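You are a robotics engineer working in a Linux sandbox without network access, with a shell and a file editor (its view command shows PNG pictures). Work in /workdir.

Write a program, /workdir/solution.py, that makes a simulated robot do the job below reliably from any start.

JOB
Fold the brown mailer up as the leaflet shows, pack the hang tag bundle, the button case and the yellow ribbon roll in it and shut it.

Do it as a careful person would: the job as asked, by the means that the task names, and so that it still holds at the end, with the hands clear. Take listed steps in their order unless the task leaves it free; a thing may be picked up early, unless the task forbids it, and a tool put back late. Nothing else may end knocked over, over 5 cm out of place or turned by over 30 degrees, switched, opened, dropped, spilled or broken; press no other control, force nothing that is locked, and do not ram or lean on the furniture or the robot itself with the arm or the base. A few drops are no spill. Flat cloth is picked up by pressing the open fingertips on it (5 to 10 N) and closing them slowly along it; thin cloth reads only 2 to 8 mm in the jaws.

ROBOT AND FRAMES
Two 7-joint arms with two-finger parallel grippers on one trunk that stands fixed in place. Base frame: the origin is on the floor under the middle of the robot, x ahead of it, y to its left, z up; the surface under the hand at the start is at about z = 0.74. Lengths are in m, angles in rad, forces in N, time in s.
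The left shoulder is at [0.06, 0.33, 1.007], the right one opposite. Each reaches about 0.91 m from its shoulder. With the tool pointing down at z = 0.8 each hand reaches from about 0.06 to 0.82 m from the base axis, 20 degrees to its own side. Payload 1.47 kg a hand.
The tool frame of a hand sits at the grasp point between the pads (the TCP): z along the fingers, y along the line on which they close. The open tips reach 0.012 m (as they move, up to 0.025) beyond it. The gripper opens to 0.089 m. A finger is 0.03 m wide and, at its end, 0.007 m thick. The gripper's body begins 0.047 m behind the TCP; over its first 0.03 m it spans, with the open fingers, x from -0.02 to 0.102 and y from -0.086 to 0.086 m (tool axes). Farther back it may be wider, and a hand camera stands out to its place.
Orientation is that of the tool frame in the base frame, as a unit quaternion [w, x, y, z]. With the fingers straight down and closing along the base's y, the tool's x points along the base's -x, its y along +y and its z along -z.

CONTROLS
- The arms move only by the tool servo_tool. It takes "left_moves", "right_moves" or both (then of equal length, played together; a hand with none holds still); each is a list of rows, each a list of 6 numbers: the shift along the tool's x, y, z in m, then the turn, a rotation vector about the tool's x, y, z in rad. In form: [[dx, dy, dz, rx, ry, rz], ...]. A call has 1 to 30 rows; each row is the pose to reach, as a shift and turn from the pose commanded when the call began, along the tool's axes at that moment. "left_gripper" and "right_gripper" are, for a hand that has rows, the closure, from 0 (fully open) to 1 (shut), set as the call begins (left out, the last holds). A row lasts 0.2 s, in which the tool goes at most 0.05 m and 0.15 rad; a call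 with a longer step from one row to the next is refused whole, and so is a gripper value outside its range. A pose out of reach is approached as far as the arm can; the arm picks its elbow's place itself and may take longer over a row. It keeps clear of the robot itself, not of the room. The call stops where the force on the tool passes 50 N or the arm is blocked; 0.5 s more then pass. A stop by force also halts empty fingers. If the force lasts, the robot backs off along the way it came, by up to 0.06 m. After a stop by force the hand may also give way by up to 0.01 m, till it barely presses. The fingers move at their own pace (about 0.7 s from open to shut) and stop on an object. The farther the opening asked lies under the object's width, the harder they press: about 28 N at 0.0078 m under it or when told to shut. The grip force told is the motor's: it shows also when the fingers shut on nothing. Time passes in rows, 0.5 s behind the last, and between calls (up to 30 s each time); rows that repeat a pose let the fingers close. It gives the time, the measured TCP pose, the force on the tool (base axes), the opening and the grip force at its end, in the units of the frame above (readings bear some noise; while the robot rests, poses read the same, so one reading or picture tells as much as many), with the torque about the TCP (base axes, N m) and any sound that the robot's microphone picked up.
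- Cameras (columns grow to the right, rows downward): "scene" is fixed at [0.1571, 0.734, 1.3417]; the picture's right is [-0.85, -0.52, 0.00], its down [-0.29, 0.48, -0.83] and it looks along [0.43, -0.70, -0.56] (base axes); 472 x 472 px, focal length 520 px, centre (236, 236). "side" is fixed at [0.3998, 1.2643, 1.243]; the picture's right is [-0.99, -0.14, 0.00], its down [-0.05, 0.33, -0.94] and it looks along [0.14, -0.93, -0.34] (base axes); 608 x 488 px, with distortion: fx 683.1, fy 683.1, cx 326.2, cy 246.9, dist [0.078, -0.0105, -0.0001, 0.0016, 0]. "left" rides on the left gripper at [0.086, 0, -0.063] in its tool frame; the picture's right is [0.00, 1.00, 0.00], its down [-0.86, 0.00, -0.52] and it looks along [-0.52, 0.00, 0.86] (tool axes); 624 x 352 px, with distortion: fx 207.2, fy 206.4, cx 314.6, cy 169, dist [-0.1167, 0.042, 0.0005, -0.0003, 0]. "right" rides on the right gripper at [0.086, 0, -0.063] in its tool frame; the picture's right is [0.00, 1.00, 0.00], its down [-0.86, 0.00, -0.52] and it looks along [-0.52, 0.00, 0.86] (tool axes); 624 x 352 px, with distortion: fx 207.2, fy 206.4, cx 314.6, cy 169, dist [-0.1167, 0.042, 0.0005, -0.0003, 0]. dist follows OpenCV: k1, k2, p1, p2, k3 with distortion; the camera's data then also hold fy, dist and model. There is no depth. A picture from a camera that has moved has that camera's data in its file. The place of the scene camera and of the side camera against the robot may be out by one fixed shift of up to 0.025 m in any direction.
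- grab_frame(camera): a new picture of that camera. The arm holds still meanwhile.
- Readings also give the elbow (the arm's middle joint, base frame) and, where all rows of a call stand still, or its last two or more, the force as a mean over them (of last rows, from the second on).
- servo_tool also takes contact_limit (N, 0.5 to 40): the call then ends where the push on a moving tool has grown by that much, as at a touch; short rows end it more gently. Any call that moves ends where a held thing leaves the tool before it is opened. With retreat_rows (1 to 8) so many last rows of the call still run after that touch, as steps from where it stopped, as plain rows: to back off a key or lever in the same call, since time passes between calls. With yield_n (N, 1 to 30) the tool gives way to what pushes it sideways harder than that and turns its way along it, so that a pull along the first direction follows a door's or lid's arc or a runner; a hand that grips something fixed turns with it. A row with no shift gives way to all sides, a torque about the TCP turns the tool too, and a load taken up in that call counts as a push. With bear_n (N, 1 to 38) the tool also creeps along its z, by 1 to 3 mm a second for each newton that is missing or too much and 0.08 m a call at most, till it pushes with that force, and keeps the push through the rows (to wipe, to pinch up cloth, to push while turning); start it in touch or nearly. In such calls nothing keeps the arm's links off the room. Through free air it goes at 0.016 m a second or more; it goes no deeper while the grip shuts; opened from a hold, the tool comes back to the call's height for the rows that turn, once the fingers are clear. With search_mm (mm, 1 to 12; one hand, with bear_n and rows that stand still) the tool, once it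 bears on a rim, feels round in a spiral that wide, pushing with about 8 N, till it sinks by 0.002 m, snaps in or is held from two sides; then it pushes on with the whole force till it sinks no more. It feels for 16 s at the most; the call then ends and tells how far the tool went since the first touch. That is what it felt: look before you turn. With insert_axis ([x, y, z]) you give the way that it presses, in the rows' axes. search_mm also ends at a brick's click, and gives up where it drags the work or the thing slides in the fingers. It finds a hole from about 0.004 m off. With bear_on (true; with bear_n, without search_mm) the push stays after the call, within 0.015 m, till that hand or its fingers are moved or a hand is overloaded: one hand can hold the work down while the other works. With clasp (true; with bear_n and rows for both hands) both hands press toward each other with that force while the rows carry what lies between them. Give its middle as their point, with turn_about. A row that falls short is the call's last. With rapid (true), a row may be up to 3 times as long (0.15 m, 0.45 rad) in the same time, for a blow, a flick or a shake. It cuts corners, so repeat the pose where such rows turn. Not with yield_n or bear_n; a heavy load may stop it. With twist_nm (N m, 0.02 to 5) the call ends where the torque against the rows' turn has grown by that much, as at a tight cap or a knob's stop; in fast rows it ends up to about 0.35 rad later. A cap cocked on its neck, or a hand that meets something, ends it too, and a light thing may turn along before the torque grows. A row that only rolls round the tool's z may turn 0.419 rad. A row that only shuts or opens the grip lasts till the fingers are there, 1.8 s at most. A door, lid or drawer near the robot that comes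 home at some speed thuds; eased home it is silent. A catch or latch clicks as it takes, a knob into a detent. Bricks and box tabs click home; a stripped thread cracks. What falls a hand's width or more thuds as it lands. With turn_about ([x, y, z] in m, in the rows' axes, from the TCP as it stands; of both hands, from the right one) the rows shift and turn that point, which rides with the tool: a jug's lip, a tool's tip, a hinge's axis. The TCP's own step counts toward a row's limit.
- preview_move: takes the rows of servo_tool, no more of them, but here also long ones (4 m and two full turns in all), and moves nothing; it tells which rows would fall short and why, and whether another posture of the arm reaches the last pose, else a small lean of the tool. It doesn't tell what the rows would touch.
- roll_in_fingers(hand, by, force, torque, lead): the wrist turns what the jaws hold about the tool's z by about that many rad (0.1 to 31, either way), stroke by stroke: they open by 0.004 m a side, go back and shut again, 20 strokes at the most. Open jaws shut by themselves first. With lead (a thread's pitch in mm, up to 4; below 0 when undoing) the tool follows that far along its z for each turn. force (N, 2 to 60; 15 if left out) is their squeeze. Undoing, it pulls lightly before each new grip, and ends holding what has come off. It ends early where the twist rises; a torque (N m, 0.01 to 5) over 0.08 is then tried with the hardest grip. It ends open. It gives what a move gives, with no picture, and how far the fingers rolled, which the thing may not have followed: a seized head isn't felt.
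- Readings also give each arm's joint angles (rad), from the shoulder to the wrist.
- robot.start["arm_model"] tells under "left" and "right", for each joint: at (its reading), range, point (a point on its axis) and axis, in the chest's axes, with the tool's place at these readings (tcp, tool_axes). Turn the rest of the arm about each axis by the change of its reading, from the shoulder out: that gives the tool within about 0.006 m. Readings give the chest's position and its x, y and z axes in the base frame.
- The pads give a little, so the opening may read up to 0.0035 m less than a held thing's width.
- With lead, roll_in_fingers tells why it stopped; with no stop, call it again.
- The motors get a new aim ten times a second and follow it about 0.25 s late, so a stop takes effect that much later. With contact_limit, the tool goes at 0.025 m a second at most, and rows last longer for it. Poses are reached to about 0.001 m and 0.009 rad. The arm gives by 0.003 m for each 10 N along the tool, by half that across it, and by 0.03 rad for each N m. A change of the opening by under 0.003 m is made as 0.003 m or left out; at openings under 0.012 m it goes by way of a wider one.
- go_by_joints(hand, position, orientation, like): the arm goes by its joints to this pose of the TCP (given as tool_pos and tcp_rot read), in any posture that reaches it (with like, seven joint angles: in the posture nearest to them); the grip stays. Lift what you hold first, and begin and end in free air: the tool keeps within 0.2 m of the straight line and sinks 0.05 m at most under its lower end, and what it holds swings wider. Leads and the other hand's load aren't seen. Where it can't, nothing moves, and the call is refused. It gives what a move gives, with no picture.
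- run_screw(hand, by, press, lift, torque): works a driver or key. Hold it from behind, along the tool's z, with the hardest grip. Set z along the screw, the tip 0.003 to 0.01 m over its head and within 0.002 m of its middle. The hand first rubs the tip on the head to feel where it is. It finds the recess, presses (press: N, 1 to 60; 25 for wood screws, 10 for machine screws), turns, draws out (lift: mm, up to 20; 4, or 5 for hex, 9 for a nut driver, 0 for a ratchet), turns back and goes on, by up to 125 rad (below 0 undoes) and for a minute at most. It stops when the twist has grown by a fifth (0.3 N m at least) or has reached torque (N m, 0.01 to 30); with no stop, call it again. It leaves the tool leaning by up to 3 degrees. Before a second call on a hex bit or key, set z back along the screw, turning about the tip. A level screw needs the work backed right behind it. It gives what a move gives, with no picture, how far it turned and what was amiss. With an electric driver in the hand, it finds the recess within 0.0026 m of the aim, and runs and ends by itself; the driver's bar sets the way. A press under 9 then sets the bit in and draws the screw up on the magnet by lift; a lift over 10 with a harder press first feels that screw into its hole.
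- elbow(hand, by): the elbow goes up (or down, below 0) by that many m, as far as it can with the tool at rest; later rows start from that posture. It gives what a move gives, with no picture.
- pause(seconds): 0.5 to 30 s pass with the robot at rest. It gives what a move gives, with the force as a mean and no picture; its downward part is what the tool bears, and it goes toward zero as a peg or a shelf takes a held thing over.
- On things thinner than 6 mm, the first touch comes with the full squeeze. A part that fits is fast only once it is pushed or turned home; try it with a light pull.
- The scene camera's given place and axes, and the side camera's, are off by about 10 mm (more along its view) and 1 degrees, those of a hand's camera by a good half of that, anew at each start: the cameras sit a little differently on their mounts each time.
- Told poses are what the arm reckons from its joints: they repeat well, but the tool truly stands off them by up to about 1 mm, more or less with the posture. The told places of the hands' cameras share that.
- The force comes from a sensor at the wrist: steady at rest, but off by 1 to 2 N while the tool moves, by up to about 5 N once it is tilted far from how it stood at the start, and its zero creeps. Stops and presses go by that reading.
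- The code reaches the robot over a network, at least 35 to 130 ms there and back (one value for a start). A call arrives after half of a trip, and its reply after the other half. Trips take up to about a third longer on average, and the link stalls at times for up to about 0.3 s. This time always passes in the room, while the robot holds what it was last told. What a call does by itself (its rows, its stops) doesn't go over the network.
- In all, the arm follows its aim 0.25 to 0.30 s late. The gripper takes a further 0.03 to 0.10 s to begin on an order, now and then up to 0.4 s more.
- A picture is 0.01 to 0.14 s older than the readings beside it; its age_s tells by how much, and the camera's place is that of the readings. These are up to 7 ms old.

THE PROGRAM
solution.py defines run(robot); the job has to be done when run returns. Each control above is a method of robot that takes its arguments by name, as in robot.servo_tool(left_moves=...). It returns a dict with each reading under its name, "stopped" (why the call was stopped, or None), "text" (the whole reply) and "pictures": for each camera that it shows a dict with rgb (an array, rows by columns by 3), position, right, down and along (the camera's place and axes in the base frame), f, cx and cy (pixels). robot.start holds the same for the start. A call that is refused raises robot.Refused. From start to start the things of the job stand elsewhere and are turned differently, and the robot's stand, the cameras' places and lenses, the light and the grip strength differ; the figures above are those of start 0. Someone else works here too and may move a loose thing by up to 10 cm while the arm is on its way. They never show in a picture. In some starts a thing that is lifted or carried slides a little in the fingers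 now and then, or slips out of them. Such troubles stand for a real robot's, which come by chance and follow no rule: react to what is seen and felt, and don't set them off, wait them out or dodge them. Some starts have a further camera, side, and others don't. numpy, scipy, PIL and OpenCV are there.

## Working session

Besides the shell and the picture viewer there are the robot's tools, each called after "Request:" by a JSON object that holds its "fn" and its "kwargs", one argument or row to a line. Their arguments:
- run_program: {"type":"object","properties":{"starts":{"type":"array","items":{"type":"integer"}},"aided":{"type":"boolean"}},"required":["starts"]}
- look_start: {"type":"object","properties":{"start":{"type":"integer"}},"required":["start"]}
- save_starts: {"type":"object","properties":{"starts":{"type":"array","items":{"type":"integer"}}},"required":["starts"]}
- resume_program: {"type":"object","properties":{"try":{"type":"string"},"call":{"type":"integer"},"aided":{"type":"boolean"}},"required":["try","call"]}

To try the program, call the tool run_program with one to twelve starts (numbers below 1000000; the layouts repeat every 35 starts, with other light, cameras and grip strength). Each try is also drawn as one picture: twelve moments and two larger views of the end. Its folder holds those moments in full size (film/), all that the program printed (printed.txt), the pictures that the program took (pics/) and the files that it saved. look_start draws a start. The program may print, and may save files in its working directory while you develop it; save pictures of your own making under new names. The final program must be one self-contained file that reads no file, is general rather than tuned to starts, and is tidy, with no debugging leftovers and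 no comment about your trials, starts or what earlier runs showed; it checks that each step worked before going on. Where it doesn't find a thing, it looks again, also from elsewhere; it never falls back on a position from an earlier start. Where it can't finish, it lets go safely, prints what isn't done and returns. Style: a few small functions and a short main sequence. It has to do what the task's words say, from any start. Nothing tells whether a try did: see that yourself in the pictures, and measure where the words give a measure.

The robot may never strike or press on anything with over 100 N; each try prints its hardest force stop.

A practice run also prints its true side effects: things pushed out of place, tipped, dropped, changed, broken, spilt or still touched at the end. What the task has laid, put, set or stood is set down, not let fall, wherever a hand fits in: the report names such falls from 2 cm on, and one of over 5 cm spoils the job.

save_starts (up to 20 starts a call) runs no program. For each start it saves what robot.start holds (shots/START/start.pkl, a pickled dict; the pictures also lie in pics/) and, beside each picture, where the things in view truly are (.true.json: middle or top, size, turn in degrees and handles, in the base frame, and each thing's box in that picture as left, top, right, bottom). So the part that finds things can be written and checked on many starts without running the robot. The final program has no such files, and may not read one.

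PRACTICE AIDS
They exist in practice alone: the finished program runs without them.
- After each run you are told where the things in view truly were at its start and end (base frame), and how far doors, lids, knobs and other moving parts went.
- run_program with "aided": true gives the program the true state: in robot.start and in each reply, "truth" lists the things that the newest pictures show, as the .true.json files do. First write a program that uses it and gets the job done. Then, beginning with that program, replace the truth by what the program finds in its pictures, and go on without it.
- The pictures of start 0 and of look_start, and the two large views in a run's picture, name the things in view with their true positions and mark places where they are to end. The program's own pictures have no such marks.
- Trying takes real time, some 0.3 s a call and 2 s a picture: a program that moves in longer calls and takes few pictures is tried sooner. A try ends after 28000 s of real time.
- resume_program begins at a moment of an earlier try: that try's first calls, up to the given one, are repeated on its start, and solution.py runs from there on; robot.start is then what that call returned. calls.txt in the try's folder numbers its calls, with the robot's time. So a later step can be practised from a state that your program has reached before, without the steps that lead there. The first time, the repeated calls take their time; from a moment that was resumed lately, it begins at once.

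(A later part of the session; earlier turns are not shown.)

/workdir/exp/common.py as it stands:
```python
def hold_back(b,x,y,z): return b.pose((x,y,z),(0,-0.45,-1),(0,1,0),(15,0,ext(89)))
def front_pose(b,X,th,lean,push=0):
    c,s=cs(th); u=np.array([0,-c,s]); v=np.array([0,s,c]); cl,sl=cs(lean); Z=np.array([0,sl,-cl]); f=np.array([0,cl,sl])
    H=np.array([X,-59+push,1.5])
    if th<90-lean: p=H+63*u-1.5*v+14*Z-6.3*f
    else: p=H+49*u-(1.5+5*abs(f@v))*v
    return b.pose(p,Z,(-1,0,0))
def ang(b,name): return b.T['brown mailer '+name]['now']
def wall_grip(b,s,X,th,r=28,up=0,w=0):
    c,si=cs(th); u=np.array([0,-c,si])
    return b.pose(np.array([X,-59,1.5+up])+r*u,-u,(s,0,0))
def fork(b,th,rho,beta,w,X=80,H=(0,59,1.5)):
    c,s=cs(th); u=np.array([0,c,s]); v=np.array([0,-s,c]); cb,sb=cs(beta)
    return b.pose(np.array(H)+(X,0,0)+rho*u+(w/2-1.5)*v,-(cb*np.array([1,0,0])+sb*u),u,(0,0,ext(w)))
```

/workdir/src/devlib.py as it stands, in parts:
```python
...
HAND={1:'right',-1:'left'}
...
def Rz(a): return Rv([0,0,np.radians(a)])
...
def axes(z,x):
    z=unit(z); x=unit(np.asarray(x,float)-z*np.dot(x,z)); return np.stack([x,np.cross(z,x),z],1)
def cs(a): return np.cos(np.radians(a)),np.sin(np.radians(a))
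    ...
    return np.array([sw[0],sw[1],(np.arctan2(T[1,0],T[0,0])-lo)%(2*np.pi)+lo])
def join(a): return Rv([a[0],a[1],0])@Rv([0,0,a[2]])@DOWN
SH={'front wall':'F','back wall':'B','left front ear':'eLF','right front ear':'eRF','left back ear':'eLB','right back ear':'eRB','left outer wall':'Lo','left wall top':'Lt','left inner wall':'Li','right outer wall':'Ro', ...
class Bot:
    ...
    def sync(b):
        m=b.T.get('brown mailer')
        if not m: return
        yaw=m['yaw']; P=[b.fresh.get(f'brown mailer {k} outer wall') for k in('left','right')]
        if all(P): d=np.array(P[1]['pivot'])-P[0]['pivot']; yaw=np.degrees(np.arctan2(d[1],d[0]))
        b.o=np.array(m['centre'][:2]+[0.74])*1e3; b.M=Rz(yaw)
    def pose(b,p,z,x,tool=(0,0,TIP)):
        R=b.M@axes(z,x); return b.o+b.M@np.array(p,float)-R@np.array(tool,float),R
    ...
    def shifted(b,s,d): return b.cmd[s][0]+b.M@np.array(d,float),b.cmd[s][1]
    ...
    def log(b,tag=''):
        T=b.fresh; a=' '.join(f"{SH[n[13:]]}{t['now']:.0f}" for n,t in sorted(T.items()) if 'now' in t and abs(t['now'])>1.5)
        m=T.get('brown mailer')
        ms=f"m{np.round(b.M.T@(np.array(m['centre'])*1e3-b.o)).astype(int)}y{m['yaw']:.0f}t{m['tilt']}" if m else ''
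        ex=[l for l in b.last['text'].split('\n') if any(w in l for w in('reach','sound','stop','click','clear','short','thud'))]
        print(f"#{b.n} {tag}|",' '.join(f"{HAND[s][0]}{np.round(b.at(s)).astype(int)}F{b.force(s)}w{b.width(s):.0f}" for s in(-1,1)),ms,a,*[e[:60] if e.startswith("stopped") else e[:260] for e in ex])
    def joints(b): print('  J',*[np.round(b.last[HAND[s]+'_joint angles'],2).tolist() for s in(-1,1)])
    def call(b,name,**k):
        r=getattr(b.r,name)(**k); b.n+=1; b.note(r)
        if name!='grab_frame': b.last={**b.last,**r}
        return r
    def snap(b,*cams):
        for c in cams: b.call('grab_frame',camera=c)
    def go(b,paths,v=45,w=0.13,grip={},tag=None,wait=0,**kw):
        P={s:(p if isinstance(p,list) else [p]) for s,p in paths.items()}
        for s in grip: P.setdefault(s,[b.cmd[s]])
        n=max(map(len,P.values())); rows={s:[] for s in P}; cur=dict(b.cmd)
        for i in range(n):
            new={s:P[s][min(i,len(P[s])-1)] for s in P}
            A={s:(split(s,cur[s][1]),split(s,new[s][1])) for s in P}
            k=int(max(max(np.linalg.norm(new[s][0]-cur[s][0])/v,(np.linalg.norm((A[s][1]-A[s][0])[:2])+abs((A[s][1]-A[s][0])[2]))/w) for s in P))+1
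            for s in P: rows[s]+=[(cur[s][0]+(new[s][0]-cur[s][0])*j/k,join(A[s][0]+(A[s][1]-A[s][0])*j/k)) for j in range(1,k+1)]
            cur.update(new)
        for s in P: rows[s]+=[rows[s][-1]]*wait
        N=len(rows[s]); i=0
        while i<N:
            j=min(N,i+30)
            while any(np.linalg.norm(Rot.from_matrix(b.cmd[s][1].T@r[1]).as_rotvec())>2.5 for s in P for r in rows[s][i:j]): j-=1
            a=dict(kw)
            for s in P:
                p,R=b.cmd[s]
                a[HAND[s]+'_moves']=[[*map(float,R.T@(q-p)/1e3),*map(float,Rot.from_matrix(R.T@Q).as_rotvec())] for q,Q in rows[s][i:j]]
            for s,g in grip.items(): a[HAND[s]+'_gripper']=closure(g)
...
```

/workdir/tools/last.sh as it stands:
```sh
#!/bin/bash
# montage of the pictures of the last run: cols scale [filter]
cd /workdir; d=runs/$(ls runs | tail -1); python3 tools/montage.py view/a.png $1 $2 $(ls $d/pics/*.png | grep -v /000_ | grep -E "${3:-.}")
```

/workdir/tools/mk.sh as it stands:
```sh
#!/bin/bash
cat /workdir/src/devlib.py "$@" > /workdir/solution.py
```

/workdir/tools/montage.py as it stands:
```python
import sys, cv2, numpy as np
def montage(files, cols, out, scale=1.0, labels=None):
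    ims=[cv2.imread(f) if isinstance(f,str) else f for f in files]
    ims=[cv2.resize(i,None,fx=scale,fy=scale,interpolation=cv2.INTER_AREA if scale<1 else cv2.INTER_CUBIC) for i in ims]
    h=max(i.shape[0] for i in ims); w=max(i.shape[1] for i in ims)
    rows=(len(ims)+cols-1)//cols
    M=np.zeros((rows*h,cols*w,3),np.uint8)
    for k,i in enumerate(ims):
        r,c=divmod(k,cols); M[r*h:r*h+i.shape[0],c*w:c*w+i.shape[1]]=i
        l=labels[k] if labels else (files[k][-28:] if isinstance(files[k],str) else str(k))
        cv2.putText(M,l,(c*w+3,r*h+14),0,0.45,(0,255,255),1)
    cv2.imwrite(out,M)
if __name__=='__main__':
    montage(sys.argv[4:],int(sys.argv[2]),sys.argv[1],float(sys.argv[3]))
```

Request:
{"fn": "resume_program", "kwargs": {
  "try": "017_start33",
  "call": 18,
  "aided": true
}}

```text
start 33: the program ran to its end; ended at 48 s after 7 calls; force stops 0; side effects: none; picture: runs/019_start33/film.png
truly, at the start (base frame, m): brown mailer middle [0.428, -0.004, 0.741], turned -92.0 degrees; hang tag bundle middle [0.49, -0.325, 0.748], turned -37.0 degrees; brown mailer inside top [0.432, -0.005, 0.743], turned -92.0 degrees; button case middle [0.498, 0.416, 0.748], turned 152.0 degrees; yellow ribbon roll middle [0.59, -0.217, 0.748], turned -40.0 degrees; brown mailer left wall top middle [0.434, 0.155, 0.741], turned to 0.0 degrees (shut 90.0, open 0.0); brown mailer left outer wall middle [0.433, 0.12, 0.741], turned to -0.0 degrees (shut 90.0, open 0.0); brown mailer left inner wall middle [0.435, 0.19, 0.741], turned to 0.0 degrees (shut 90.0, open 0.0); brown mailer left back ear middle [0.521, 0.108, 0.741], turned to 0.0 degrees (shut 90.0, open 0.0); brown mailer left front ear middle [0.343, 0.115, 0.741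], turned to -0.0 degrees (shut 90.0, open 0.0); brown mailer right inner wall middle [0.42, -0.198, 0.741], turned to 0.0 degrees (shut 90.0, open 0.0); brown mailer right wall top middle [0.421, -0.164, 0.741], turned to 0.0 degrees (shut 90.0, open 0.0); brown mailer back wall middle [0.518, -0.008, 0.741], turned to -0.0 degrees (shut 90.0, open 0.0); brown mailer right outer wall middle [0.423, -0.129, 0.741], turned to -0.0 degrees (shut 90.0, open 0.0); brown mailer front wall middle [0.337, -0.001, 0.741], turned to 0.0 degrees (shut 90.0, open 0.0); brown mailer left lid wing middle [0.612, 0.094, 0.741], turned to 0.0 degrees (shut 90.0, open 0.0)
truly, at the end (base frame, m): brown mailer middle [0.392, -0.006, 0.741], turned -91.0 degrees; hang tag bundle middle [0.49, -0.325, 0.748], turned -37.0 degrees; brown mailer inside top [0.396, -0.006, 0.743], turned -91.0 degrees; button case middle [0.498, 0.416, 0.748], turned 152.0 degrees; yellow ribbon roll middle [0.59, -0.217, 0.748], turned -40.0 degrees; brown mailer front wall middle [0.33, -0.005, 0.773], turned to 84.4 degrees (shut 90.0, open 0.0); brown mailer right front ear middle [0.325, -0.121, 0.771], turned to -5.8 degrees (shut 90.0, open 0.0); brown mailer back wall middle [0.483, -0.008, 0.742], turned to 0.0 degrees (shut 90.0, open 0.0); brown mailer left front ear middle [0.33, 0.111, 0.771], turned to -5.8 degrees (shut 90.0, open 0.0); brown mailer left outer wall middle [0.395, 0.119, 0.742], turned to 0.0 degrees (shut 90.0, open 0.0); brown mailer right outer wall middle [0.389, -0.131, 0.742], turned to 0.0 degrees (shut 90.0, open 0.0); brown mailer right wall top middle [0.389, -0.166, 0.742], turned to 0.0 degrees (shut 90.0, open 0.0); brown mailer right inner wall middle [0.388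, -0.2, 0.742], turned to -0.0 degrees (shut 90.0, open 0.0); brown mailer left back ear middle [0.484, 0.108, 0.742], turned to 0.0 degrees (shut 90.0, open 0.0); brown mailer right back ear middle [0.479, -0.124, 0.742], turned to 0.0 degrees (shut 90.0, open 0.0); brown mailer left wall top middle [0.395, 0.153, 0.742], turned to -0.0 degrees (shut 90.0, open 0.0)
truly, parts that move: brown mailer left wall top turns from 90 (shut) to 0 (open) degrees: 0 at the start, 0 to 0 on the way, -0 at the end; brown mailer left outer wall turns from 90 (shut) to 0 (open) degrees: -0 at the start, -0 to -0 on the way, 0 at the end; brown mailer left inner wall turns from 90 (shut) to 0 (open) degrees: 0 at the start, 0 to 0 on the way, 0 at the end; brown mailer left back ear turns from 90 (shut) to 0 (open) degrees: 0 at the start, 0 to 0 on the way, 0 at the end; brown mailer left front ear turns from 90 (shut) to 0 (open) degrees: -0 at the start, -17.8 to -0 on the way, -5.8 at the end; brown mailer right inner wall turns from 90 (shut) to 0 (open) degrees: 0 at the start, 0 to 0 on the way, -0 at the end; brown mailer right wall top turns from 90 (shut) to 0 (open) degrees: 0 at the start, 0 to 0 on the way, 0 at the end; brown mailer back wall turns from 90 (shut) to 0 (open) degrees: -0 at the start, -0 to -0 on the way, 0 at the end
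#1 149| l[ 1  2 -3]F[-0.6  3.4 10.7]w90 r[ 23 -16  32]F[ 1.4 -4.5 10.3]w0 m[2 6 1]y-91t0 F142 eLF-13 eRF-13
#2 dwell| l[ 1  2 -3]F[-0.6  3.2 10.8]w90 r[ 23 -15  31]F[ 1.1 -3.9  8.8]w0 m[2 6 1]y-91t0 F143 eLF-18 eRF-18
#3 back| l[ 1  2 -3]F[-0.4  3.  11.2]w90 r[ 27 -89  37]F[ 1.9 -1.2 -0.8]w0 m[2 6 1]y-91t0 F84 eLF-6 eRF-6
#4 clear| l[ 0 -3 91]F[ 0.  -0.6  0.2]w89 r[175 -69 138]F[ 1.8 -0.7 -0.6]w0 m[1 5 1]y-91t0 F84 eLF-6 eRF-6
#5 | l[ -2 -13  91]F[ 0.2 -0.2  0.5]w40 r[174 -63 139]F[ 1.9 -1.2 -0.7]w89 m[0 0 1]y-91t0 F84 eLF-6 eRF-6 right hand out of reach, approached as far as the arm can: row 2 (row 2: joint 4 at its end (1 is at the shoulder); short by 0.01 m and 0.105 rad)
  J [1.0, 0.38, -0.34, 1.88, 0.36, 1.24, 0.57] [1.56, -1.33, -0.77, 3.16, -1.57, 1.36, 0.28]
ABORT None
```

```bash
cd /workdir && python3 - <<'E'
s=open('src/devlib.py').read()
s=s.replace("""        for s in P: rows[s]+=[rows[s][-1]]*wait
""","""        for s in P: rows[s]=[roomy(s,*r) for r in rows[s][:-1]]+[rows[s][-1]]*(wait+1)
""")
s=s.replace("def join(a):","""def roomy(s,p,R):
    d=p-247*R[:,2]-(60,-330*s,1007); room=240**2-d[1]**2-d[2]**2
    return (p+(max(0,np.sqrt(room)-d[0]),0,0) if room>0 else p),R
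def join(a):""")
s=s.replace("v=45,w=0.13","v=36,w=0.13")
open('src/devlib.py','w').write(s)
E
cat > exp/s3.py <<'E'
def main(b):
    b.o=np.array([387,-5,740.]); X=25
    b.go({1:[b.shifted(1,(0,0,60)),b.pose((230,20,140),D,(-1,0,0))],-1:b.shifted(-1,(0,0,100))},tag='clear'); b.sync()
    F=ang(b,'front wall')
    b.go({-1:wall_grip(b,-1,-15,F,90),1:fork(b,20,130,-25,89,220,(0,59,70))},grip={-1:40,1:89}); b.joints()
    b.go({-1:wall_grip(b,-1,-15,F)},v=20)
    b.go({},grip={-1:0},wait=2,tag='grip')
    b.go({-1:[wall_grip(b,-1,-15,F-a,up=2) for a in(10,20,30,40,45)]},w=0.08,tag='pitch'); b.joints()
    b.snap('side','right')
E
tools/mk.sh exp/common.py exp/s3.py; cat runs/019_start33/calls.txt | tail -9
```

```text
17 31.1 s servo_tool
18 33.0 s servo_tool
19 34.1 s servo_tool
20 42.7 s pause
21 45.1 s servo_tool
22 46.9 s servo_tool
23 48.0 s servo_tool
24 48.1 s grab_frame
25 48.2 s grab_frame
```

Request:
{"fn": "resume_program", "kwargs": {
  "try": "019_start33",
  "call": 21,
  "aided": true
}}

```text
start 33: the program ran to its end; ended at 60 s after 7 calls; force stops 0; side effects: trims box front is still touched; picture: runs/020_start33/film.png
truly, at the start (base frame, m): brown mailer middle [0.428, -0.004, 0.741], turned -92.0 degrees; hang tag bundle middle [0.49, -0.325, 0.748], turned -37.0 degrees; brown mailer inside top [0.432, -0.005, 0.743], turned -92.0 degrees; button case middle [0.498, 0.416, 0.748], turned 152.0 degrees; yellow ribbon roll middle [0.59, -0.217, 0.748], turned -40.0 degrees; brown mailer left wall top middle [0.434, 0.155, 0.741], turned to 0.0 degrees (shut 90.0, open 0.0); brown mailer left outer wall middle [0.433, 0.12, 0.741], turned to -0.0 degrees (shut 90.0, open 0.0); brown mailer left inner wall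 middle [0.435, 0.19, 0.741], turned to 0.0 degrees (shut 90.0, open 0.0); brown mailer left back ear middle [0.521, 0.108, 0.741], turned to 0.0 degrees (shut 90.0, open 0.0); brown mailer left front ear middle [0.343, 0.115, 0.741], turned to -0.0 degrees (shut 90.0, open 0.0); brown mailer right inner wall middle [0.42, -0.198, 0.741], turned to 0.0 degrees (shut 90.0, open 0.0); brown mailer right wall top middle [0.421, -0.164, 0.741], turned to 0.0 degrees (shut 90.0, open 0.0); brown mailer back wall middle [0.518, -0.008, 0.741], turned to -0.0 degrees (shut 90.0, open 0.0); brown mailer right outer wall middle [0.423, -0.129, 0.741], turned to -0.0 degrees (shut 90.0, open 0.0); brown mailer front wall middle [0.337, -0.001, 0.741], turned to 0.0 degrees (shut 90.0, open 0.0); brown mailer left lid wing middle [0.612, 0.094, 0.741], turned to 0.0 degrees (shut 90.0, open 0.0)
truly, at the end (base frame, m): brown mailer middle [0.383, -0.005, 0.744], turned -91.0 degrees; hang tag bundle middle [0.49, -0.325, 0.748], turned -37.0 degrees; brown mailer inside top [0.387, -0.006, 0.746], turned -91.0 degrees; button case middle [0.498, 0.416, 0.748], turned 152.0 degrees; yellow ribbon roll middle [0.59, -0.217, 0.748], turned -40.0 degrees; brown mailer front wall middle [0.3, -0.003, 0.762], turned to 42.6 degrees (shut 90.0, open 0.0); brown mailer left front ear middle [0.303, 0.113, 0.76], turned to -3.8 degrees (shut 90.0, open 0.0); brown mailer right front ear middle [0.297, -0.119, 0.76], turned to -3.9 degrees (shut 90.0, open 0.0); brown mailer left outer wall middle [0.386, 0.119, 0.744], turned to 0.2 degrees (shut 90.0, open 0.0); brown mailer right outer wall middle [0.38, -0.13, 0.744], turned to 0.2 degrees (shut 90.0, open 0.0); brown mailer left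 wall top middle [0.387, 0.154, 0.744], turned to -0.0 degrees (shut 90.0, open 0.0); brown mailer back wall middle [0.474, -0.008, 0.747], turned to -0.3 degrees (shut 90.0, open 0.0); brown mailer right lid wing middle [0.56, -0.116, 0.751], turned to 0.2 degrees (shut 90.0, open 0.0); brown mailer right wall top middle [0.379, -0.165, 0.744], turned to 0.0 degrees (shut 90.0, open 0.0); brown mailer right back ear middle [0.469, -0.124, 0.747], turned to 0.2 degrees (shut 90.0, open 0.0); brown mailer left inner wall middle [0.388, 0.189, 0.744], turned to -0.0 degrees (shut 90.0, open 0.0)
truly, parts that move: brown mailer left wall top turns from 90 (shut) to 0 (open) degrees: 0 at the start, 0 to 0 on the way, -0 at the end; brown mailer left outer wall turns from 90 (shut) to 0 (open) degrees: -0 at the start, -0 to 0.2 on the way, 0.2 at the end; brown mailer left inner wall turns from 90 (shut) to 0 (open) degrees: 0 at the start, 0 to 0 on the way, -0 at the end; brown mailer left back ear turns from 90 (shut) to 0 (open) degrees: 0 at the start, 0 to 0 on the way, 0 at the end; brown mailer left front ear turns from 90 (shut) to 0 (open) degrees: -0 at the start, -17.8 to -0 on the way, -3.8 at the end; brown mailer right inner wall turns from 90 (shut) to 0 (open) degrees: 0 at the start, 0 to 0 on the way, -0 at the end; brown mailer right wall top turns from 90 (shut) to 0 (open) degrees: 0 at the start, 0 to 0 on the way, 0 at the end; brown mailer back wall turns from 90 (shut) to 0 (open) degrees: -0 at the start, -0.3 to -0 on the way, -0.3 at the end
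#1 clear| l[ 0 -2 91]F[ 0.3 -0.1  0.2]w89 r[229  20 141]F[ 0.  -0.1  0.1]w0 m[1 5 1]y-91t0 F84 eLF-6 eRF-6
  J [1.27, -0.04, -0.36, 2.48, -0.13, 0.66, 2.56] [1.55, -1.54, -1.85, 2.35, 0.6, 0.5, -1.12]
#4 grip| l[-16 -67  24]F[-0.2 -0.4  0.3]w3 r[208 171 157]F[-0.6  1.4  1.4]w89 m[ 0 -6  1]y-91t0 F85 eLF-6 eRF-6
#5 pitch| l[-17 -85  16]F[-0.2 -0.1  0.3]w3 r[208 171 157]F[-0.4  1.5  1.4]w89 m[-1 -8  4]y-91t3 F43 eLF-4 eRF-4
  J [2.73, 0.98, -1.17, 2.76, 0.2, 0.03, 3.08] [1.55, -1.54, -1.85, 2.35, 0.6, 0.5, -1.12]
```

```bash
cd /workdir && cat >> exp/common.py <<'E'
def lean(a,az): c,s=cs(a); ca,sa=cs(az); return np.array([-s*ca,-s*sa,-c])
LEFT=(-1,0.45,0)
E
cat > exp/s3.py <<'E'
def main(b):
    b.o=np.array([387,-5,740.]); X=25
    b.go({1:[front_pose(b,X,t,45,2) for t in(70,80,90)]},v=6,tag='90')
    b.go({1:[front_pose(b,X,t,45) for t in range(80,29,-10)]},v=12,tag='back')
    b.go({1:[b.shifted(1,(0,-20,50)),b.pose((230,20,140),D,(-1,0,0))],-1:b.shifted(-1,(0,0,100))},tag='clear'); b.sync()
    F=ang(b,'front wall')
    def press(th,r=48): c,s=cs(th); return b.pose((0,-59-r*c+1.5*s,3+r*s),D,LEFT)
    b.go({-1:b.pose((0,-95,90),D,LEFT),1:fork(b,20,130,-25,89,220,(0,59,70))},grip={-1:0,1:89}); b.joints()
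    b.go({-1:press(F+12)},v=20)
    b.go({-1:[press(t) for t in np.linspace(F,0,5)]},v=6,tag='see-saw')
    b.snap('side','right'); b.log()
E
tools/mk.sh exp/common.py exp/s3.py
```

```text
(no output)
```

Request:
{"fn": "resume_program", "kwargs": {
  "try": "017_start33",
  "call": 16,
  "aided": true
}}

```text
start 33: the program ran to its end; ended at 45 s after 8 calls; force stops 0; side effects: trims box front is still touched; picture: runs/021_start33/film.png
truly, at the start (base frame, m): brown mailer middle [0.428, -0.004, 0.741], turned -92.0 degrees; hang tag bundle middle [0.49, -0.325, 0.748], turned -37.0 degrees; brown mailer inside top [0.432, -0.005, 0.743], turned -92.0 degrees; button case middle [0.498, 0.416, 0.748], turned 152.0 degrees; yellow ribbon roll middle [0.59, -0.217, 0.748], turned -40.0 degrees; brown mailer left wall top middle [0.434, 0.155, 0.741], turned to 0.0 degrees (shut 90.0, open 0.0); brown mailer left outer wall middle [0.433, 0.12, 0.741], turned to -0.0 degrees (shut 90.0, open 0.0); brown mailer left inner wall middle [0.435, 0.19, 0.741], turned to 0.0 degrees (shut 90.0, open 0.0); brown mailer left back ear middle [0.521, 0.108, 0.741], turned to 0.0 degrees (shut 90.0, open 0.0); brown mailer left front ear middle [0.343, 0.115, 0.741], turned to -0.0 degrees (shut 90.0, open 0.0); brown mailer right inner wall middle [0.42, -0.198, 0.741], turned to 0.0 degrees (shut 90.0, open 0.0); brown mailer right wall top middle [0.421, -0.164, 0.741], turned to 0.0 degrees (shut 90.0, open 0.0); brown mailer back wall middle [0.518, -0.008, 0.741], turned to -0.0 degrees (shut 90.0, open 0.0); brown mailer right outer wall middle [0.423, -0.129, 0.741], turned to -0.0 degrees (shut 90.0, open 0.0); brown mailer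 front wall middle [0.337, -0.001, 0.741], turned to 0.0 degrees (shut 90.0, open 0.0); brown mailer left lid wing middle [0.612, 0.094, 0.741], turned to 0.0 degrees (shut 90.0, open 0.0)
truly, at the end (base frame, m): brown mailer middle [0.379, -0.006, 0.772], turned -91.0 degrees; hang tag bundle middle [0.49, -0.325, 0.748], turned -37.0 degrees; brown mailer inside top [0.382, -0.006, 0.775], turned -91.0 degrees; button case middle [0.498, 0.416, 0.748], turned 152.0 degrees; yellow ribbon roll middle [0.59, -0.217, 0.748], turned -40.0 degrees; brown mailer front wall middle [0.296, -0.004, 0.738], turned to 18.4 degrees (shut 90.0, open 0.0); brown mailer left front ear middle [0.3, 0.112, 0.739], turned to 0.0 degrees (shut 90.0, open 0.0); brown mailer right front ear middle [0.295, -0.121, 0.738], turned to 0.0 degrees (shut 90.0, open 0.0); brown mailer right lid wing middle [0.535, -0.116, 0.856], turned to 0.2 degrees (shut 90.0, open 0.0); brown mailer left outer wall middle [0.382, 0.119, 0.772], turned to 0.0 degrees (shut 90.0, open 0.0); brown mailer right outer wall middle [0.376, -0.131, 0.771], turned to 0.1 degrees (shut 90.0, open 0.0); brown mailer right back ear middle [0.455, -0.124, 0.814], turned to 0.0 degrees (shut 90.0, open 0.0); brown mailer back wall middle [0.459, -0.008, 0.815], turned to -0.4 degrees (shut 90.0, open 0.0); brown mailer left wall top middle [0.383, 0.153, 0.772], turned to -0.0 degrees (shut 90.0, open 0.0); brown mailer right wall top middle [0.375, -0.166, 0.771], turned to 0.0 degrees (shut 90.0, open 0.0); brown mailer left inner wall middle [0.383, 0.188, 0.772], turned to -0.0 degrees (shut 90.0, open 0.0)
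truly, parts that move: brown mailer left wall top turns from 90 (shut) to 0 (open) degrees: 0 at the start, 0 to 0 on the way, -0 at the end; brown mailer left outer wall turns from 90 (shut) to 0 (open) degrees: -0 at the start, -0 to 0.1 on the way, 0 at the end; brown mailer left inner wall turns from 90 (shut) to 0 (open) degrees: 0 at the start, 0 to 0 on the way, -0 at the end; brown mailer left back ear turns from 90 (shut) to 0 (open) degrees: 0 at the start, 0 to 0 on the way, 0 at the end; brown mailer left front ear turns from 90 (shut) to 0 (open) degrees: -0 at the start, -0 to -0 on the way, 0 at the end; brown mailer right inner wall turns from 90 (shut) to 0 (open) degrees: 0 at the start, 0 to 0 on the way, -0 at the end; brown mailer right wall top turns from 90 (shut) to 0 (open) degrees: 0 at the start, 0 to 0 on the way, 0 at the end; brown mailer back wall turns from 90 (shut) to 0 (open) degrees: -0 at the start, -0.4 to 1.7 on the way, -0.4 at the end
#1 90| l[ 1  2 -3]F[-0.5  3.2 10.8]w90 r[ 24 -62  51]F[ 1.6 -4.5 -3.1]w0 m[2 6 1]y-91t0 F85
#2 back| l[ 1  2 -3]F[-0.4  3.3 10.7]w90 r[  25 -110   19]F[ 1.8 -5.1  2. ]w0 m[2 6 1]y-91t0 F28
#3 clear| l[ 0 -2 91]F[ 0.2 -0.1  0.1]w89 r[230  20 142]F[0.3 0.2 0.2]w0 m[2 6 1]y-91t0 F31
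  J [1.28, -0.01, -0.32, 2.43, 0.0, 0.74, 2.08] [1.54, -1.57, -1.85, 2.35, 0.54, 0.5, -1.07]
#6 see-saw| l[  -2 -112   -2]F[-0.7 -0.3  3.2]w0 r[208 171 159]F[-0.4  1.7  1.6]w89 m[ -1 -14  31]y-91t28 F18
#8 | l[  -2 -112   -2]F[-0.7 -0.3  3.2]w0 r[208 171 159]F[-0.4  1.7  1.6]w89 m[ -1 -14  32]y-91t28 F18
```

```bash
cd /workdir && tools/last.sh 2 1
```

```text
(no output)
```

View /workdir/view/a.png

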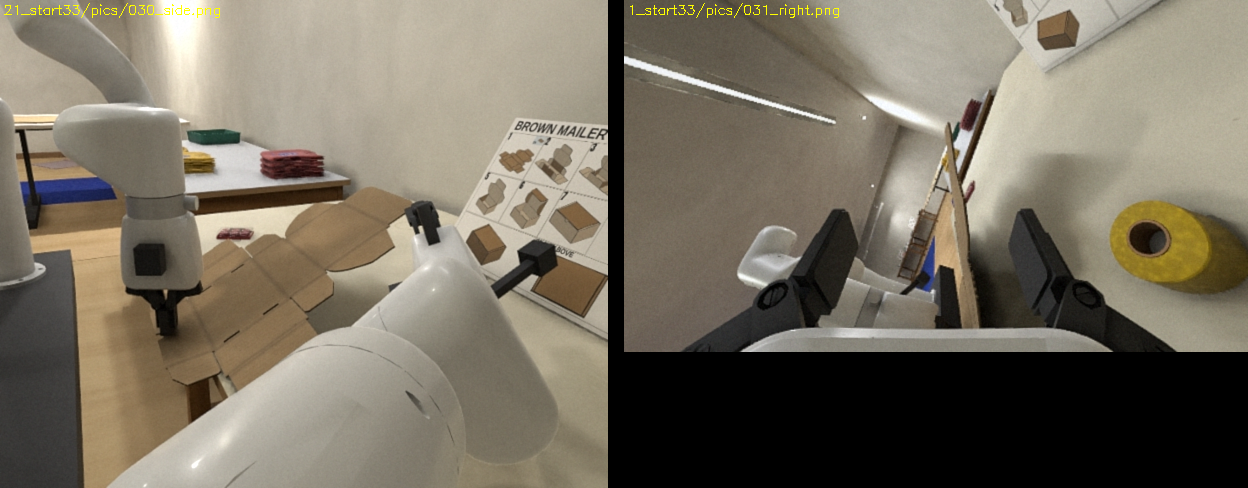

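```bash
cd /workdir && python3 - <<'E'
s=open('src/devlib.py').read()
s=s.replace("""    def joints(b): print('  J',*[np.round(b.last[HAND[s]+'_joint angles'],2).tolist() for s in(-1,1)])""",
"""    def joints(b): print('  J',*[np.round(b.last[HAND[s]+'_joint angles'],2).tolist() for s in(-1,1)],'elbow z',[round(b.last[HAND[s]+'_elbow'][2],2) for s in(-1,1)])""")
s=s.replace("""        b.o=np.array(m['centre'][:2]+[0.74])*1e3; b.M=Rz(yaw)""","""        b.o=np.array(m['centre'][:2]+[0.74])*1e3; b.M=Rz(yaw); print('  frame',b.o[:2],round(yaw,1))""")
open('src/devlib.py','w').write(s)
E
cat > exp/s3.py <<'E'
def main(b):
    b.o=np.array([387,-5,740.]); X=25
    b.go({1:[front_pose(b,X,t,45,2) for t in(70,80,90,100)]},v=6,tag='100'); b.call('pause',seconds=3)
    b.go({1:[front_pose(b,X,t,45) for t in range(90,49,-10)]},v=12,tag='back')
    b.go({1:[b.shifted(1,(0,-25,5)),b.shifted(1,(20,-30,70)),b.pose((230,20,140),D,(-1,0,0))],-1:b.shifted(-1,(0,0,100))},tag='clear'); b.sync()
    F=ang(b,'front wall')
    def press(th,r=36): c,s=cs(th); return b.pose((0,-59-r*c+6.5*s,2+r*s),D,LEFT)
    g=27; c,s=cs(g); H=np.array([0,-59+118*c+36*s,118*s-36*c])
    b.go({-1:b.pose((0,-80,90),D,LEFT),1:fork(b,g,135,-20,89,200,H)},grip={-1:0,1:89}); b.joints()
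    b.go({-1:press(F+10)},v=20)
    b.go({-1:[press(t) for t in np.linspace(F,0,5)]},v=6,tag='see-saw')
    b.go({1:fork(b,g,135,-20,89,78,H)},v=20,tag='in')
    b.go({-1:[press(20),b.pose((0,-80,90),D,LEFT)]},v=10,tag='let')
    HZ=lean(8,-90)
    b.go({1:fork(b,38,145,-20,16),-1:b.pose((10,-8,80),HZ,LEFT)},grip={1:16},v=10,tag='narrow')
    b.go({-1:b.pose((10,-5,10),HZ,LEFT)},v=8)
    b.go({-1:b.pose((10,-5,-3),HZ,LEFT)},v=4,tag='hold'); b.snap('side')
    b.go({1:[fork(b,t,145,np.interp(t,(38,140),(-20,25)),16) for t in range(46,103,8)]},v=14,tag='102'); b.joints()
    b.call('pause',seconds=3)
    b.go({1:[fork(b,t,145,np.interp(t,(38,140),(-20,25)),16) for t in range(94,45,-8)]},v=20,tag='46')
    b.go({1:fork(b,46,145,-16,16,200)},v=20,tag='out');b.snap('side')
E
tools/mk.sh exp/common.py exp/s3.py
```

```text
(no output)
```

Request:
{"fn": "resume_program", "kwargs": {
  "try": "017_start33",
  "call": 16,
  "aided": true
}}

```text
start 33: the program ran to its end; ended at 55 s after 12 calls; force stops 0; side effects: trims tags is still touched; picture: runs/022_start33/film.png
truly, at the start (base frame, m): brown mailer middle [0.428, -0.004, 0.741], turned -92.0 degrees; hang tag bundle middle [0.49, -0.325, 0.748], turned -37.0 degrees; brown mailer inside top [0.432, -0.005, 0.743], turned -92.0 degrees; button case middle [0.498, 0.416, 0.748], turned 152.0 degrees; yellow ribbon roll middle [0.59, -0.217, 0.748], turned -40.0 degrees; brown mailer left wall top middle [0.434, 0.155, 0.741], turned to 0.0 degrees (shut 90.0, open 0.0); brown mailer left outer wall middle [0.433, 0.12, 0.741], turned to -0.0 degrees (shut 90.0, open 0.0); brown mailer left inner wall middle [0.435, 0.19, 0.741], turned to 0.0 degrees (shut 90.0, open 0.0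); brown mailer left back ear middle [0.521, 0.108, 0.741], turned to 0.0 degrees (shut 90.0, open 0.0); brown mailer left front ear middle [0.343, 0.115, 0.741], turned to -0.0 degrees (shut 90.0, open 0.0); brown mailer right inner wall middle [0.42, -0.198, 0.741], turned to 0.0 degrees (shut 90.0, open 0.0); brown mailer right wall top middle [0.421, -0.164, 0.741], turned to 0.0 degrees (shut 90.0, open 0.0); brown mailer back wall middle [0.518, -0.008, 0.741], turned to -0.0 degrees (shut 90.0, open 0.0); brown mailer right outer wall middle [0.423, -0.129, 0.741], turned to -0.0 degrees (shut 90.0, open 0.0); brown mailer front wall middle [0.337, -0.001, 0.741], turned to 0.0 degrees (shut 90.0, open 0.0); brown mailer left lid wing middle [0.612, 0.094, 0.741], turned to 0.0 degrees (shut 90.0, open 0.0)
truly, at the end (base frame, m): brown mailer middle [0.312, 0.015, 0.742], turned -84.0 degrees; hang tag bundle middle [0.496, -0.325, 0.748], turned -36.0 degrees; brown mailer inside top [0.316, 0.015, 0.743], turned -84.0 degrees; button case middle [0.498, 0.416, 0.748], turned 152.0 degrees; yellow ribbon roll middle [0.59, -0.217, 0.748], turned -40.0 degrees; brown mailer back wall middle [0.402, 0.024, 0.742], turned to -0.6 degrees (shut 90.0, open 0.0); brown mailer right lid wing middle [0.502, -0.072, 0.742], turned to 0.9 degrees (shut 90.0, open 0.0); brown mailer right back ear middle [0.412, -0.092, 0.742], turned to 0.0 degrees (shut 90.0, open 0.0); brown mailer right outer wall middle [0.324, -0.109, 0.742], turned to 0.0 degrees (shut 90.0, open 0.0); brown mailer lid middle [0.49, 0.033, 0.742], turned to 0.3 degrees (shut 90.0, open 0.0); brown mailer front wall middle [0.23, 0.007, 0.762], turned to 41.6 degrees (shut 90.0, open 0.0);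 brown mailer right wall top middle [0.328, -0.144, 0.742], turned to 0.0 degrees (shut 90.0, open 0.0); brown mailer right front ear middle [0.242, -0.109, 0.761], turned to 0.0 degrees (shut 90.0, open 0.0); brown mailer left back ear middle [0.389, 0.14, 0.742], turned to 0.0 degrees (shut 90.0, open 0.0); brown mailer tuck flap middle [0.575, 0.042, 0.742], turned to 0.1 degrees (shut 90.0, open 0.0); brown mailer right inner wall middle [0.331, -0.178, 0.742], turned to 0.0 degrees (shut 90.0, open 0.0)
truly, parts that move: brown mailer left wall top turns from 90 (shut) to 0 (open) degrees: 0 at the start, 0 to 0 on the way, -0 at the end; brown mailer left outer wall turns from 90 (shut) to 0 (open) degrees: -0 at the start, -0 to 0.1 on the way, 0.1 at the end; brown mailer left inner wall turns from 90 (shut) to 0 (open) degrees: 0 at the start, 0 to 0 on the way, 0 at the end; brown mailer left back ear turns from 90 (shut) to 0 (open) degrees: 0 at the start, 0 to 0 on the way, 0 at the end; brown mailer left front ear turns from 90 (shut) to 0 (open) degrees: -0 at the start, -0 to 0.5 on the way, 0.5 at the end; brown mailer right inner wall turns from 90 (shut) to 0 (open) degrees: 0 at the start, 0 to 0 on the way, 0 at the end; brown mailer right wall top turns from 90 (shut) to 0 (open) degrees: 0 at the start, 0 to 0 on the way, 0 at the end; brown mailer back wall turns from 90 (shut) to 0 (open) degrees: -0 at the start, -0.6 to 1.7 on the way, -0.6 at the end
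  frame [393.  -7.] -91.2
#1 100| l[ 1  2 -3]F[-0.4  3.3 10.9]w90 r[ 24 -52  52]F[ 2.3 -4.4 -1. ]w0 m[2 6 1]y-91t0 F95
#3 back| l[ 1  2 -3]F[-0.5  3.3 10.7]w90 r[ 25 -95  36]F[ 3.2 -2.6  0.9]w0 m[2 6 1]y-91t0 F48
#4 clear| l[ 0 -2 91]F[ 0.  -0.2  0.2]w89 r[230  20 142]F[ 0.  -0.2 -0.1]w0 m[2 6 2]y-91t0 F48
  frame [393.  -7.] -91.2
  J [1.28, 0.02, -0.35, 2.4, 0.01, 0.74, 2.04] [1.63, -1.62, -1.93, 2.26, 0.44, 0.6, -1.18] elbow z [1.3, 0.97]
#7 see-saw| l[  -1 -101   -3]F[-0.   0.1  3.4]w0 r[188 167 125]F[-0.7  1.8  1.7]w89 m[  1 -39  53]y-91t55 F30
#8 in| l[  -1 -101   -3]F[ 0.2 -0.2  3.7]w0 r[ 66 168 125]F[-0.7  1.6  1.7]w89 m[  1 -37  52]y-91t54 F30
#9 let| l[ -1 -84  84]F[ 0.1 -0.1  0.2]w0 r[ 66 167 125]F[-0.5  1.7  1.5]w89 m[  0 -31  44]y-92t46 F41 wR2
#10 narrow| l[  8 -14  73]F[-0.1  0.1  0.1]w0 r[ 77 168 115]F[-1.   1.8  2.1]w16 m[-20 -81   2]y-84t0 F42 stops so far: 1 stopped in row 8 (right hand): the arm was blocked (hand on 
  J [1.28, 0.15, -0.42, 2.3, -0.05, 0.62, 2.03] [1.87, -1.83, -1.9, 2.21, 0.44, 0.44, -1.49] elbow z [1.29, 0.92]
ABORT narrow
```

```bash
cd /workdir && cat >> exp/common.py <<'E'
def hook(b,th,rho,X,ln,az,gap=0):
    c,s=cs(th); u=np.array([0,c,s]); v=np.array([0,-s,c]); Z=lean(ln,az); R=axes(Z,(-np.sin(np.radians(az)),np.cos(np.radians(az)),0))
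    d=np.clip((139-X)/-Z[0],0,35)
    pts=np.array([(x,y*(5+k/12),-k) for x in(-15,15) for y in(-1,1) for k in(0,d)])@R.T
    return b.pose(np.array([X,59,1.5])+rho*u-(1.5+gap+(pts@v).max())*v,Z,R[:,0])
E
cat > exp/s3.py <<'E'
def main(b):
    b.o=np.array([387,-5,740.]); X=25
    b.go({1:[front_pose(b,X,t,45,2) for t in(70,80,90,100)]},v=6,tag='100'); b.call('pause',seconds=3)
    b.go({1:[front_pose(b,X,t,45) for t in range(90,59,-10)]+[front_pose(b,X,60,45,-25)]},v=12,tag='back')
    b.go({-1:b.shifted(-1,(0,28,0))},v=6)
    b.go({1:[b.shifted(1,(20,0,70)),b.pose((230,20,140),D,(-1,0,0))],-1:b.shifted(-1,(0,0,100))},tag='clear'); b.sync()
    F=ang(b,'front wall')
    def press(th,r=34): c,s=cs(th); return b.pose((0,-59-r*c+6.5*s,2+r*s),D,LEFT)
    b.go({-1:b.pose((0,-70,90),D,LEFT),1:hook(b,30,125,215,58,-15)},grip={-1:0,1:0}); b.joints()
    b.go({-1:press(F+10),1:hook(b,24,125,170,58,-15)},v=20)
    b.go({-1:[press(t) for t in np.linspace(F,0,5)]},v=6,tag='see-saw')
    b.go({1:hook(b,24,125,112,58,-15)},v=20,tag='in')
    b.go({-1:[press(20),press(40),b.pose((0,-70,90),D,LEFT)]},v=8,tag='let')
    HZ=lean(8,-90)
    b.go({-1:b.pose((10,-8,60),HZ,LEFT)},v=20)
    b.go({-1:b.pose((10,-5,10),HZ,LEFT)},v=10)
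    b.go({-1:b.pose((10,-5,-3),HZ,LEFT)},v=4,tag='hold'); b.snap('side')
    def P(t): return hook(b,t,132,112,np.interp(t,(24,90),(58,50)),np.interp(t,(24,100),(-15,10)))
    b.go({1:[P(t) for t in range(32,73,8)]},v=14,tag='72'); b.joints()
    b.go({1:[P(t) for t in range(80,107,8)]},v=14,tag='104'); b.joints()
    b.call('pause',seconds=3)
    b.go({1:[P(t) for t in range(94,37,-8)]},v=20,tag='38'); b.snap('side')
E
tools/mk.sh exp/common.py exp/s3.py
```

```text
(no output)
```

Request:
{"fn": "resume_program", "kwargs": {
  "try": "017_start33",
  "call": 16,
  "aided": true
}}

```text
start 33: the program ran to its end; ended at 72 s after 20 calls; force stops 0; side effects: trims box is still touched; picture: runs/023_start33/film.png
truly, at the start (base frame, m): brown mailer middle [0.428, -0.004, 0.741], turned -92.0 degrees; hang tag bundle middle [0.49, -0.325, 0.748], turned -37.0 degrees; brown mailer inside top [0.432, -0.005, 0.743], turned -92.0 degrees; button case middle [0.498, 0.416, 0.748], turned 152.0 degrees; yellow ribbon roll middle [0.59, -0.217, 0.748], turned -40.0 degrees; brown mailer left wall top middle [0.434, 0.155, 0.741], turned to 0.0 degrees (shut 90.0, open 0.0); brown mailer left outer wall middle [0.433, 0.12, 0.741], turned to -0.0 degrees (shut 90.0, open 0.0); brown mailer left inner wall middle [0.435, 0.19, 0.741], turned to 0.0 degrees (shut 90.0, open 0.0); brown mailer left back ear middle [0.521, 0.108, 0.741], turned to 0.0 degrees (shut 90.0, open 0.0); brown mailer left front ear middle [0.343, 0.115, 0.741], turned to -0.0 degrees (shut 90.0, open 0.0); brown mailer right inner wall middle [0.42, -0.198, 0.741], turned to 0.0 degrees (shut 90.0, open 0.0); brown mailer right wall top middle [0.421,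 -0.164, 0.741], turned to 0.0 degrees (shut 90.0, open 0.0); brown mailer back wall middle [0.518, -0.008, 0.741], turned to -0.0 degrees (shut 90.0, open 0.0); brown mailer right outer wall middle [0.423, -0.129, 0.741], turned to -0.0 degrees (shut 90.0, open 0.0); brown mailer front wall middle [0.337, -0.001, 0.741], turned to 0.0 degrees (shut 90.0, open 0.0); brown mailer left lid wing middle [0.612, 0.094, 0.741], turned to 0.0 degrees (shut 90.0, open 0.0)
truly, at the end (base frame, m): brown mailer middle [0.407, -0.008, 0.741], turned -90.0 degrees; hang tag bundle middle [0.49, -0.325, 0.748], turned -37.0 degrees; brown mailer inside top [0.411, -0.008, 0.743], turned -90.0 degrees; button case middle [0.498, 0.416, 0.748], turned 152.0 degrees; yellow ribbon roll middle [0.592, -0.207, 0.748], turned -40.0 degrees; brown mailer right lid wing middle [0.587, -0.112, 0.752], turned to 24.2 degrees (shut 90.0, open 0.0); brown mailer front wall middle [0.324, -0.007, 0.762], turned to 40.4 degrees (shut 90.0, open 0.0); brown mailer back wall middle [0.498, -0.008, 0.742], turned to 1.1 degrees (shut 90.0, open 0.0); brown mailer right outer wall middle [0.406, -0.133, 0.742], turned to 0.2 degrees (shut 90.0, open 0.0); brown mailer right back ear middle [0.496, -0.124, 0.742], turned to 0.3 degrees (shut 90.0, open 0.0); brown mailer right front ear middle [0.325, -0.123, 0.761], turned to 0.0 degrees (shut 90.0, open 0.0); brown mailer left outer wall middle [0.408, 0.117, 0.742], turned to 0.8 degrees (shut 90.0, open 0.0); brown mailer right wall top middle [0.406, -0.168, 0.742], turned to -0.1 degrees (shut 90.0, open 0.0); brown mailer left front ear middle [0.326, 0.109, 0.761], turned to 0.0 degrees (shut 90.0, open 0.0); brown mailer lid middle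 [0.587, -0.009, 0.742], turned to -1.4 degrees (shut 90.0, open 0.0); brown mailer left back ear middle [0.497, 0.108, 0.742], turned to 0.0 degrees (shut 90.0, open 0.0)
truly, parts that move: brown mailer left wall top turns from 90 (shut) to 0 (open) degrees: 0 at the start, -0.1 to 0 on the way, -0 at the end; brown mailer left outer wall turns from 90 (shut) to 0 (open) degrees: -0 at the start, -0 to 0.9 on the way, 0.8 at the end; brown mailer left inner wall turns from 90 (shut) to 0 (open) degrees: 0 at the start, 0 to 0 on the way, 0 at the end; brown mailer left back ear turns from 90 (shut) to 0 (open) degrees: 0 at the start, 0 to 0 on the way, 0 at the end; brown mailer left front ear turns from 90 (shut) to 0 (open) degrees: -0 at the start, -0 to -0 on the way, 0 at the end; brown mailer right inner wall turns from 90 (shut) to 0 (open) degrees: 0 at the start, -0.1 to 0 on the way, -0.1 at the end; brown mailer right wall top turns from 90 (shut) to 0 (open) degrees: 0 at the start, -0.1 to 0 on the way, -0.1 at the end; brown mailer back wall turns from 90 (shut) to 0 (open) degrees: -0 at the start, -0.5 to 12.7 on the way, 1.1 at the end
  frame [393.  -7.] -91.2
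#1 100| l[ 1  2 -3]F[-0.4  3.3 10.9]w90 r[ 24 -52  52]F[ 2.3 -4.4 -1. ]w0 m[2 6 1]y-91t0 F95
#3 back| l[ 1  2 -3]F[-0.5  3.3 10.7]w90 r[  24 -114   41]F[ 1.8 -1.2 -1. ]w0 m[2 6 1]y-91t0 F52
  ( stopped in row 3 (left hand): the held thing left the tool; the commanded pose is now the measured one )
#6 clear| l[ 1 30 98]F[ 0.3 -0.2  0.3]w89 r[231  20 141]F[ 0.1 -0.1 -0.1]w0 m[ 3 27  2]y-91t0 F52
  frame [414.  -9.] -91.5
  J [1.28, 0.08, -0.42, 2.31, 0.05, 0.76, 1.96] [2.05, -0.8, -2.13, 2.17, 0.73, 0.55, -0.62] elbow z [1.3, 1.19]
#9 see-saw| l[  0 -93   3]F[-0.6  0.1  3.5]w0 r[170 178  43]F[0.2 1.5 1. ]w0 m[  0 -13  28]y-92t26 F26
#10 in| l[  0 -93   3]F[-0.8 -0.2  4. ]w0 r[113 187  26]F[1.5 1.5 6.5]w0 m[  0 -13  28]y-92t26 F26
#11 let| l[  0 -70  91]F[0.2 0.1 0.4]w0 r[113 187  26]F[1.  2.1 6.1]w0 m[ -1 -12  26]y-92t24 F40
#14 hold| l[10 -4  3]F[-3.5 -2.  13. ]w0 r[113 187  26]F[0.7 2.4 5.6]w0 m[-1 -7  1]y-90t0 B13 F40 lid6 wR21
#16 72| l[10 -4  3]F[-3.5 -1.6 12.6]w0 r[113 122 120]F[0.2 1.8 0.9]w0 m[-1 -7  1]y-90t0 F40 wR24
  J [1.21, 0.39, -0.39, 2.26, 0.11, 0.43, 1.89] [2.17, -0.55, -2.02, 2.21, 0.68, 0.7, -0.44] elbow z [1.26, 1.25]
#17 104| l[10 -4  3]F[-3.4 -1.3 12.4]w0 r[112  43 133]F[-1.1  1.9  1.2]w0 m[-1 -7  1]y-90t0 F40
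  J [1.21, 0.39, -0.39, 2.26, 0.11, 0.42, 1.89] [1.92, -0.34, -1.79, 2.37, 0.74, 0.86, -0.56] elbow z [1.26, 1.28]
#19 38| l[10 -4  3]F[-3.3 -1.9 12.9]w0 r[112 183  57]F[-0.4  1.3  0.7]w0 m[-1 -7  1]y-90t0 F40 wR24
```

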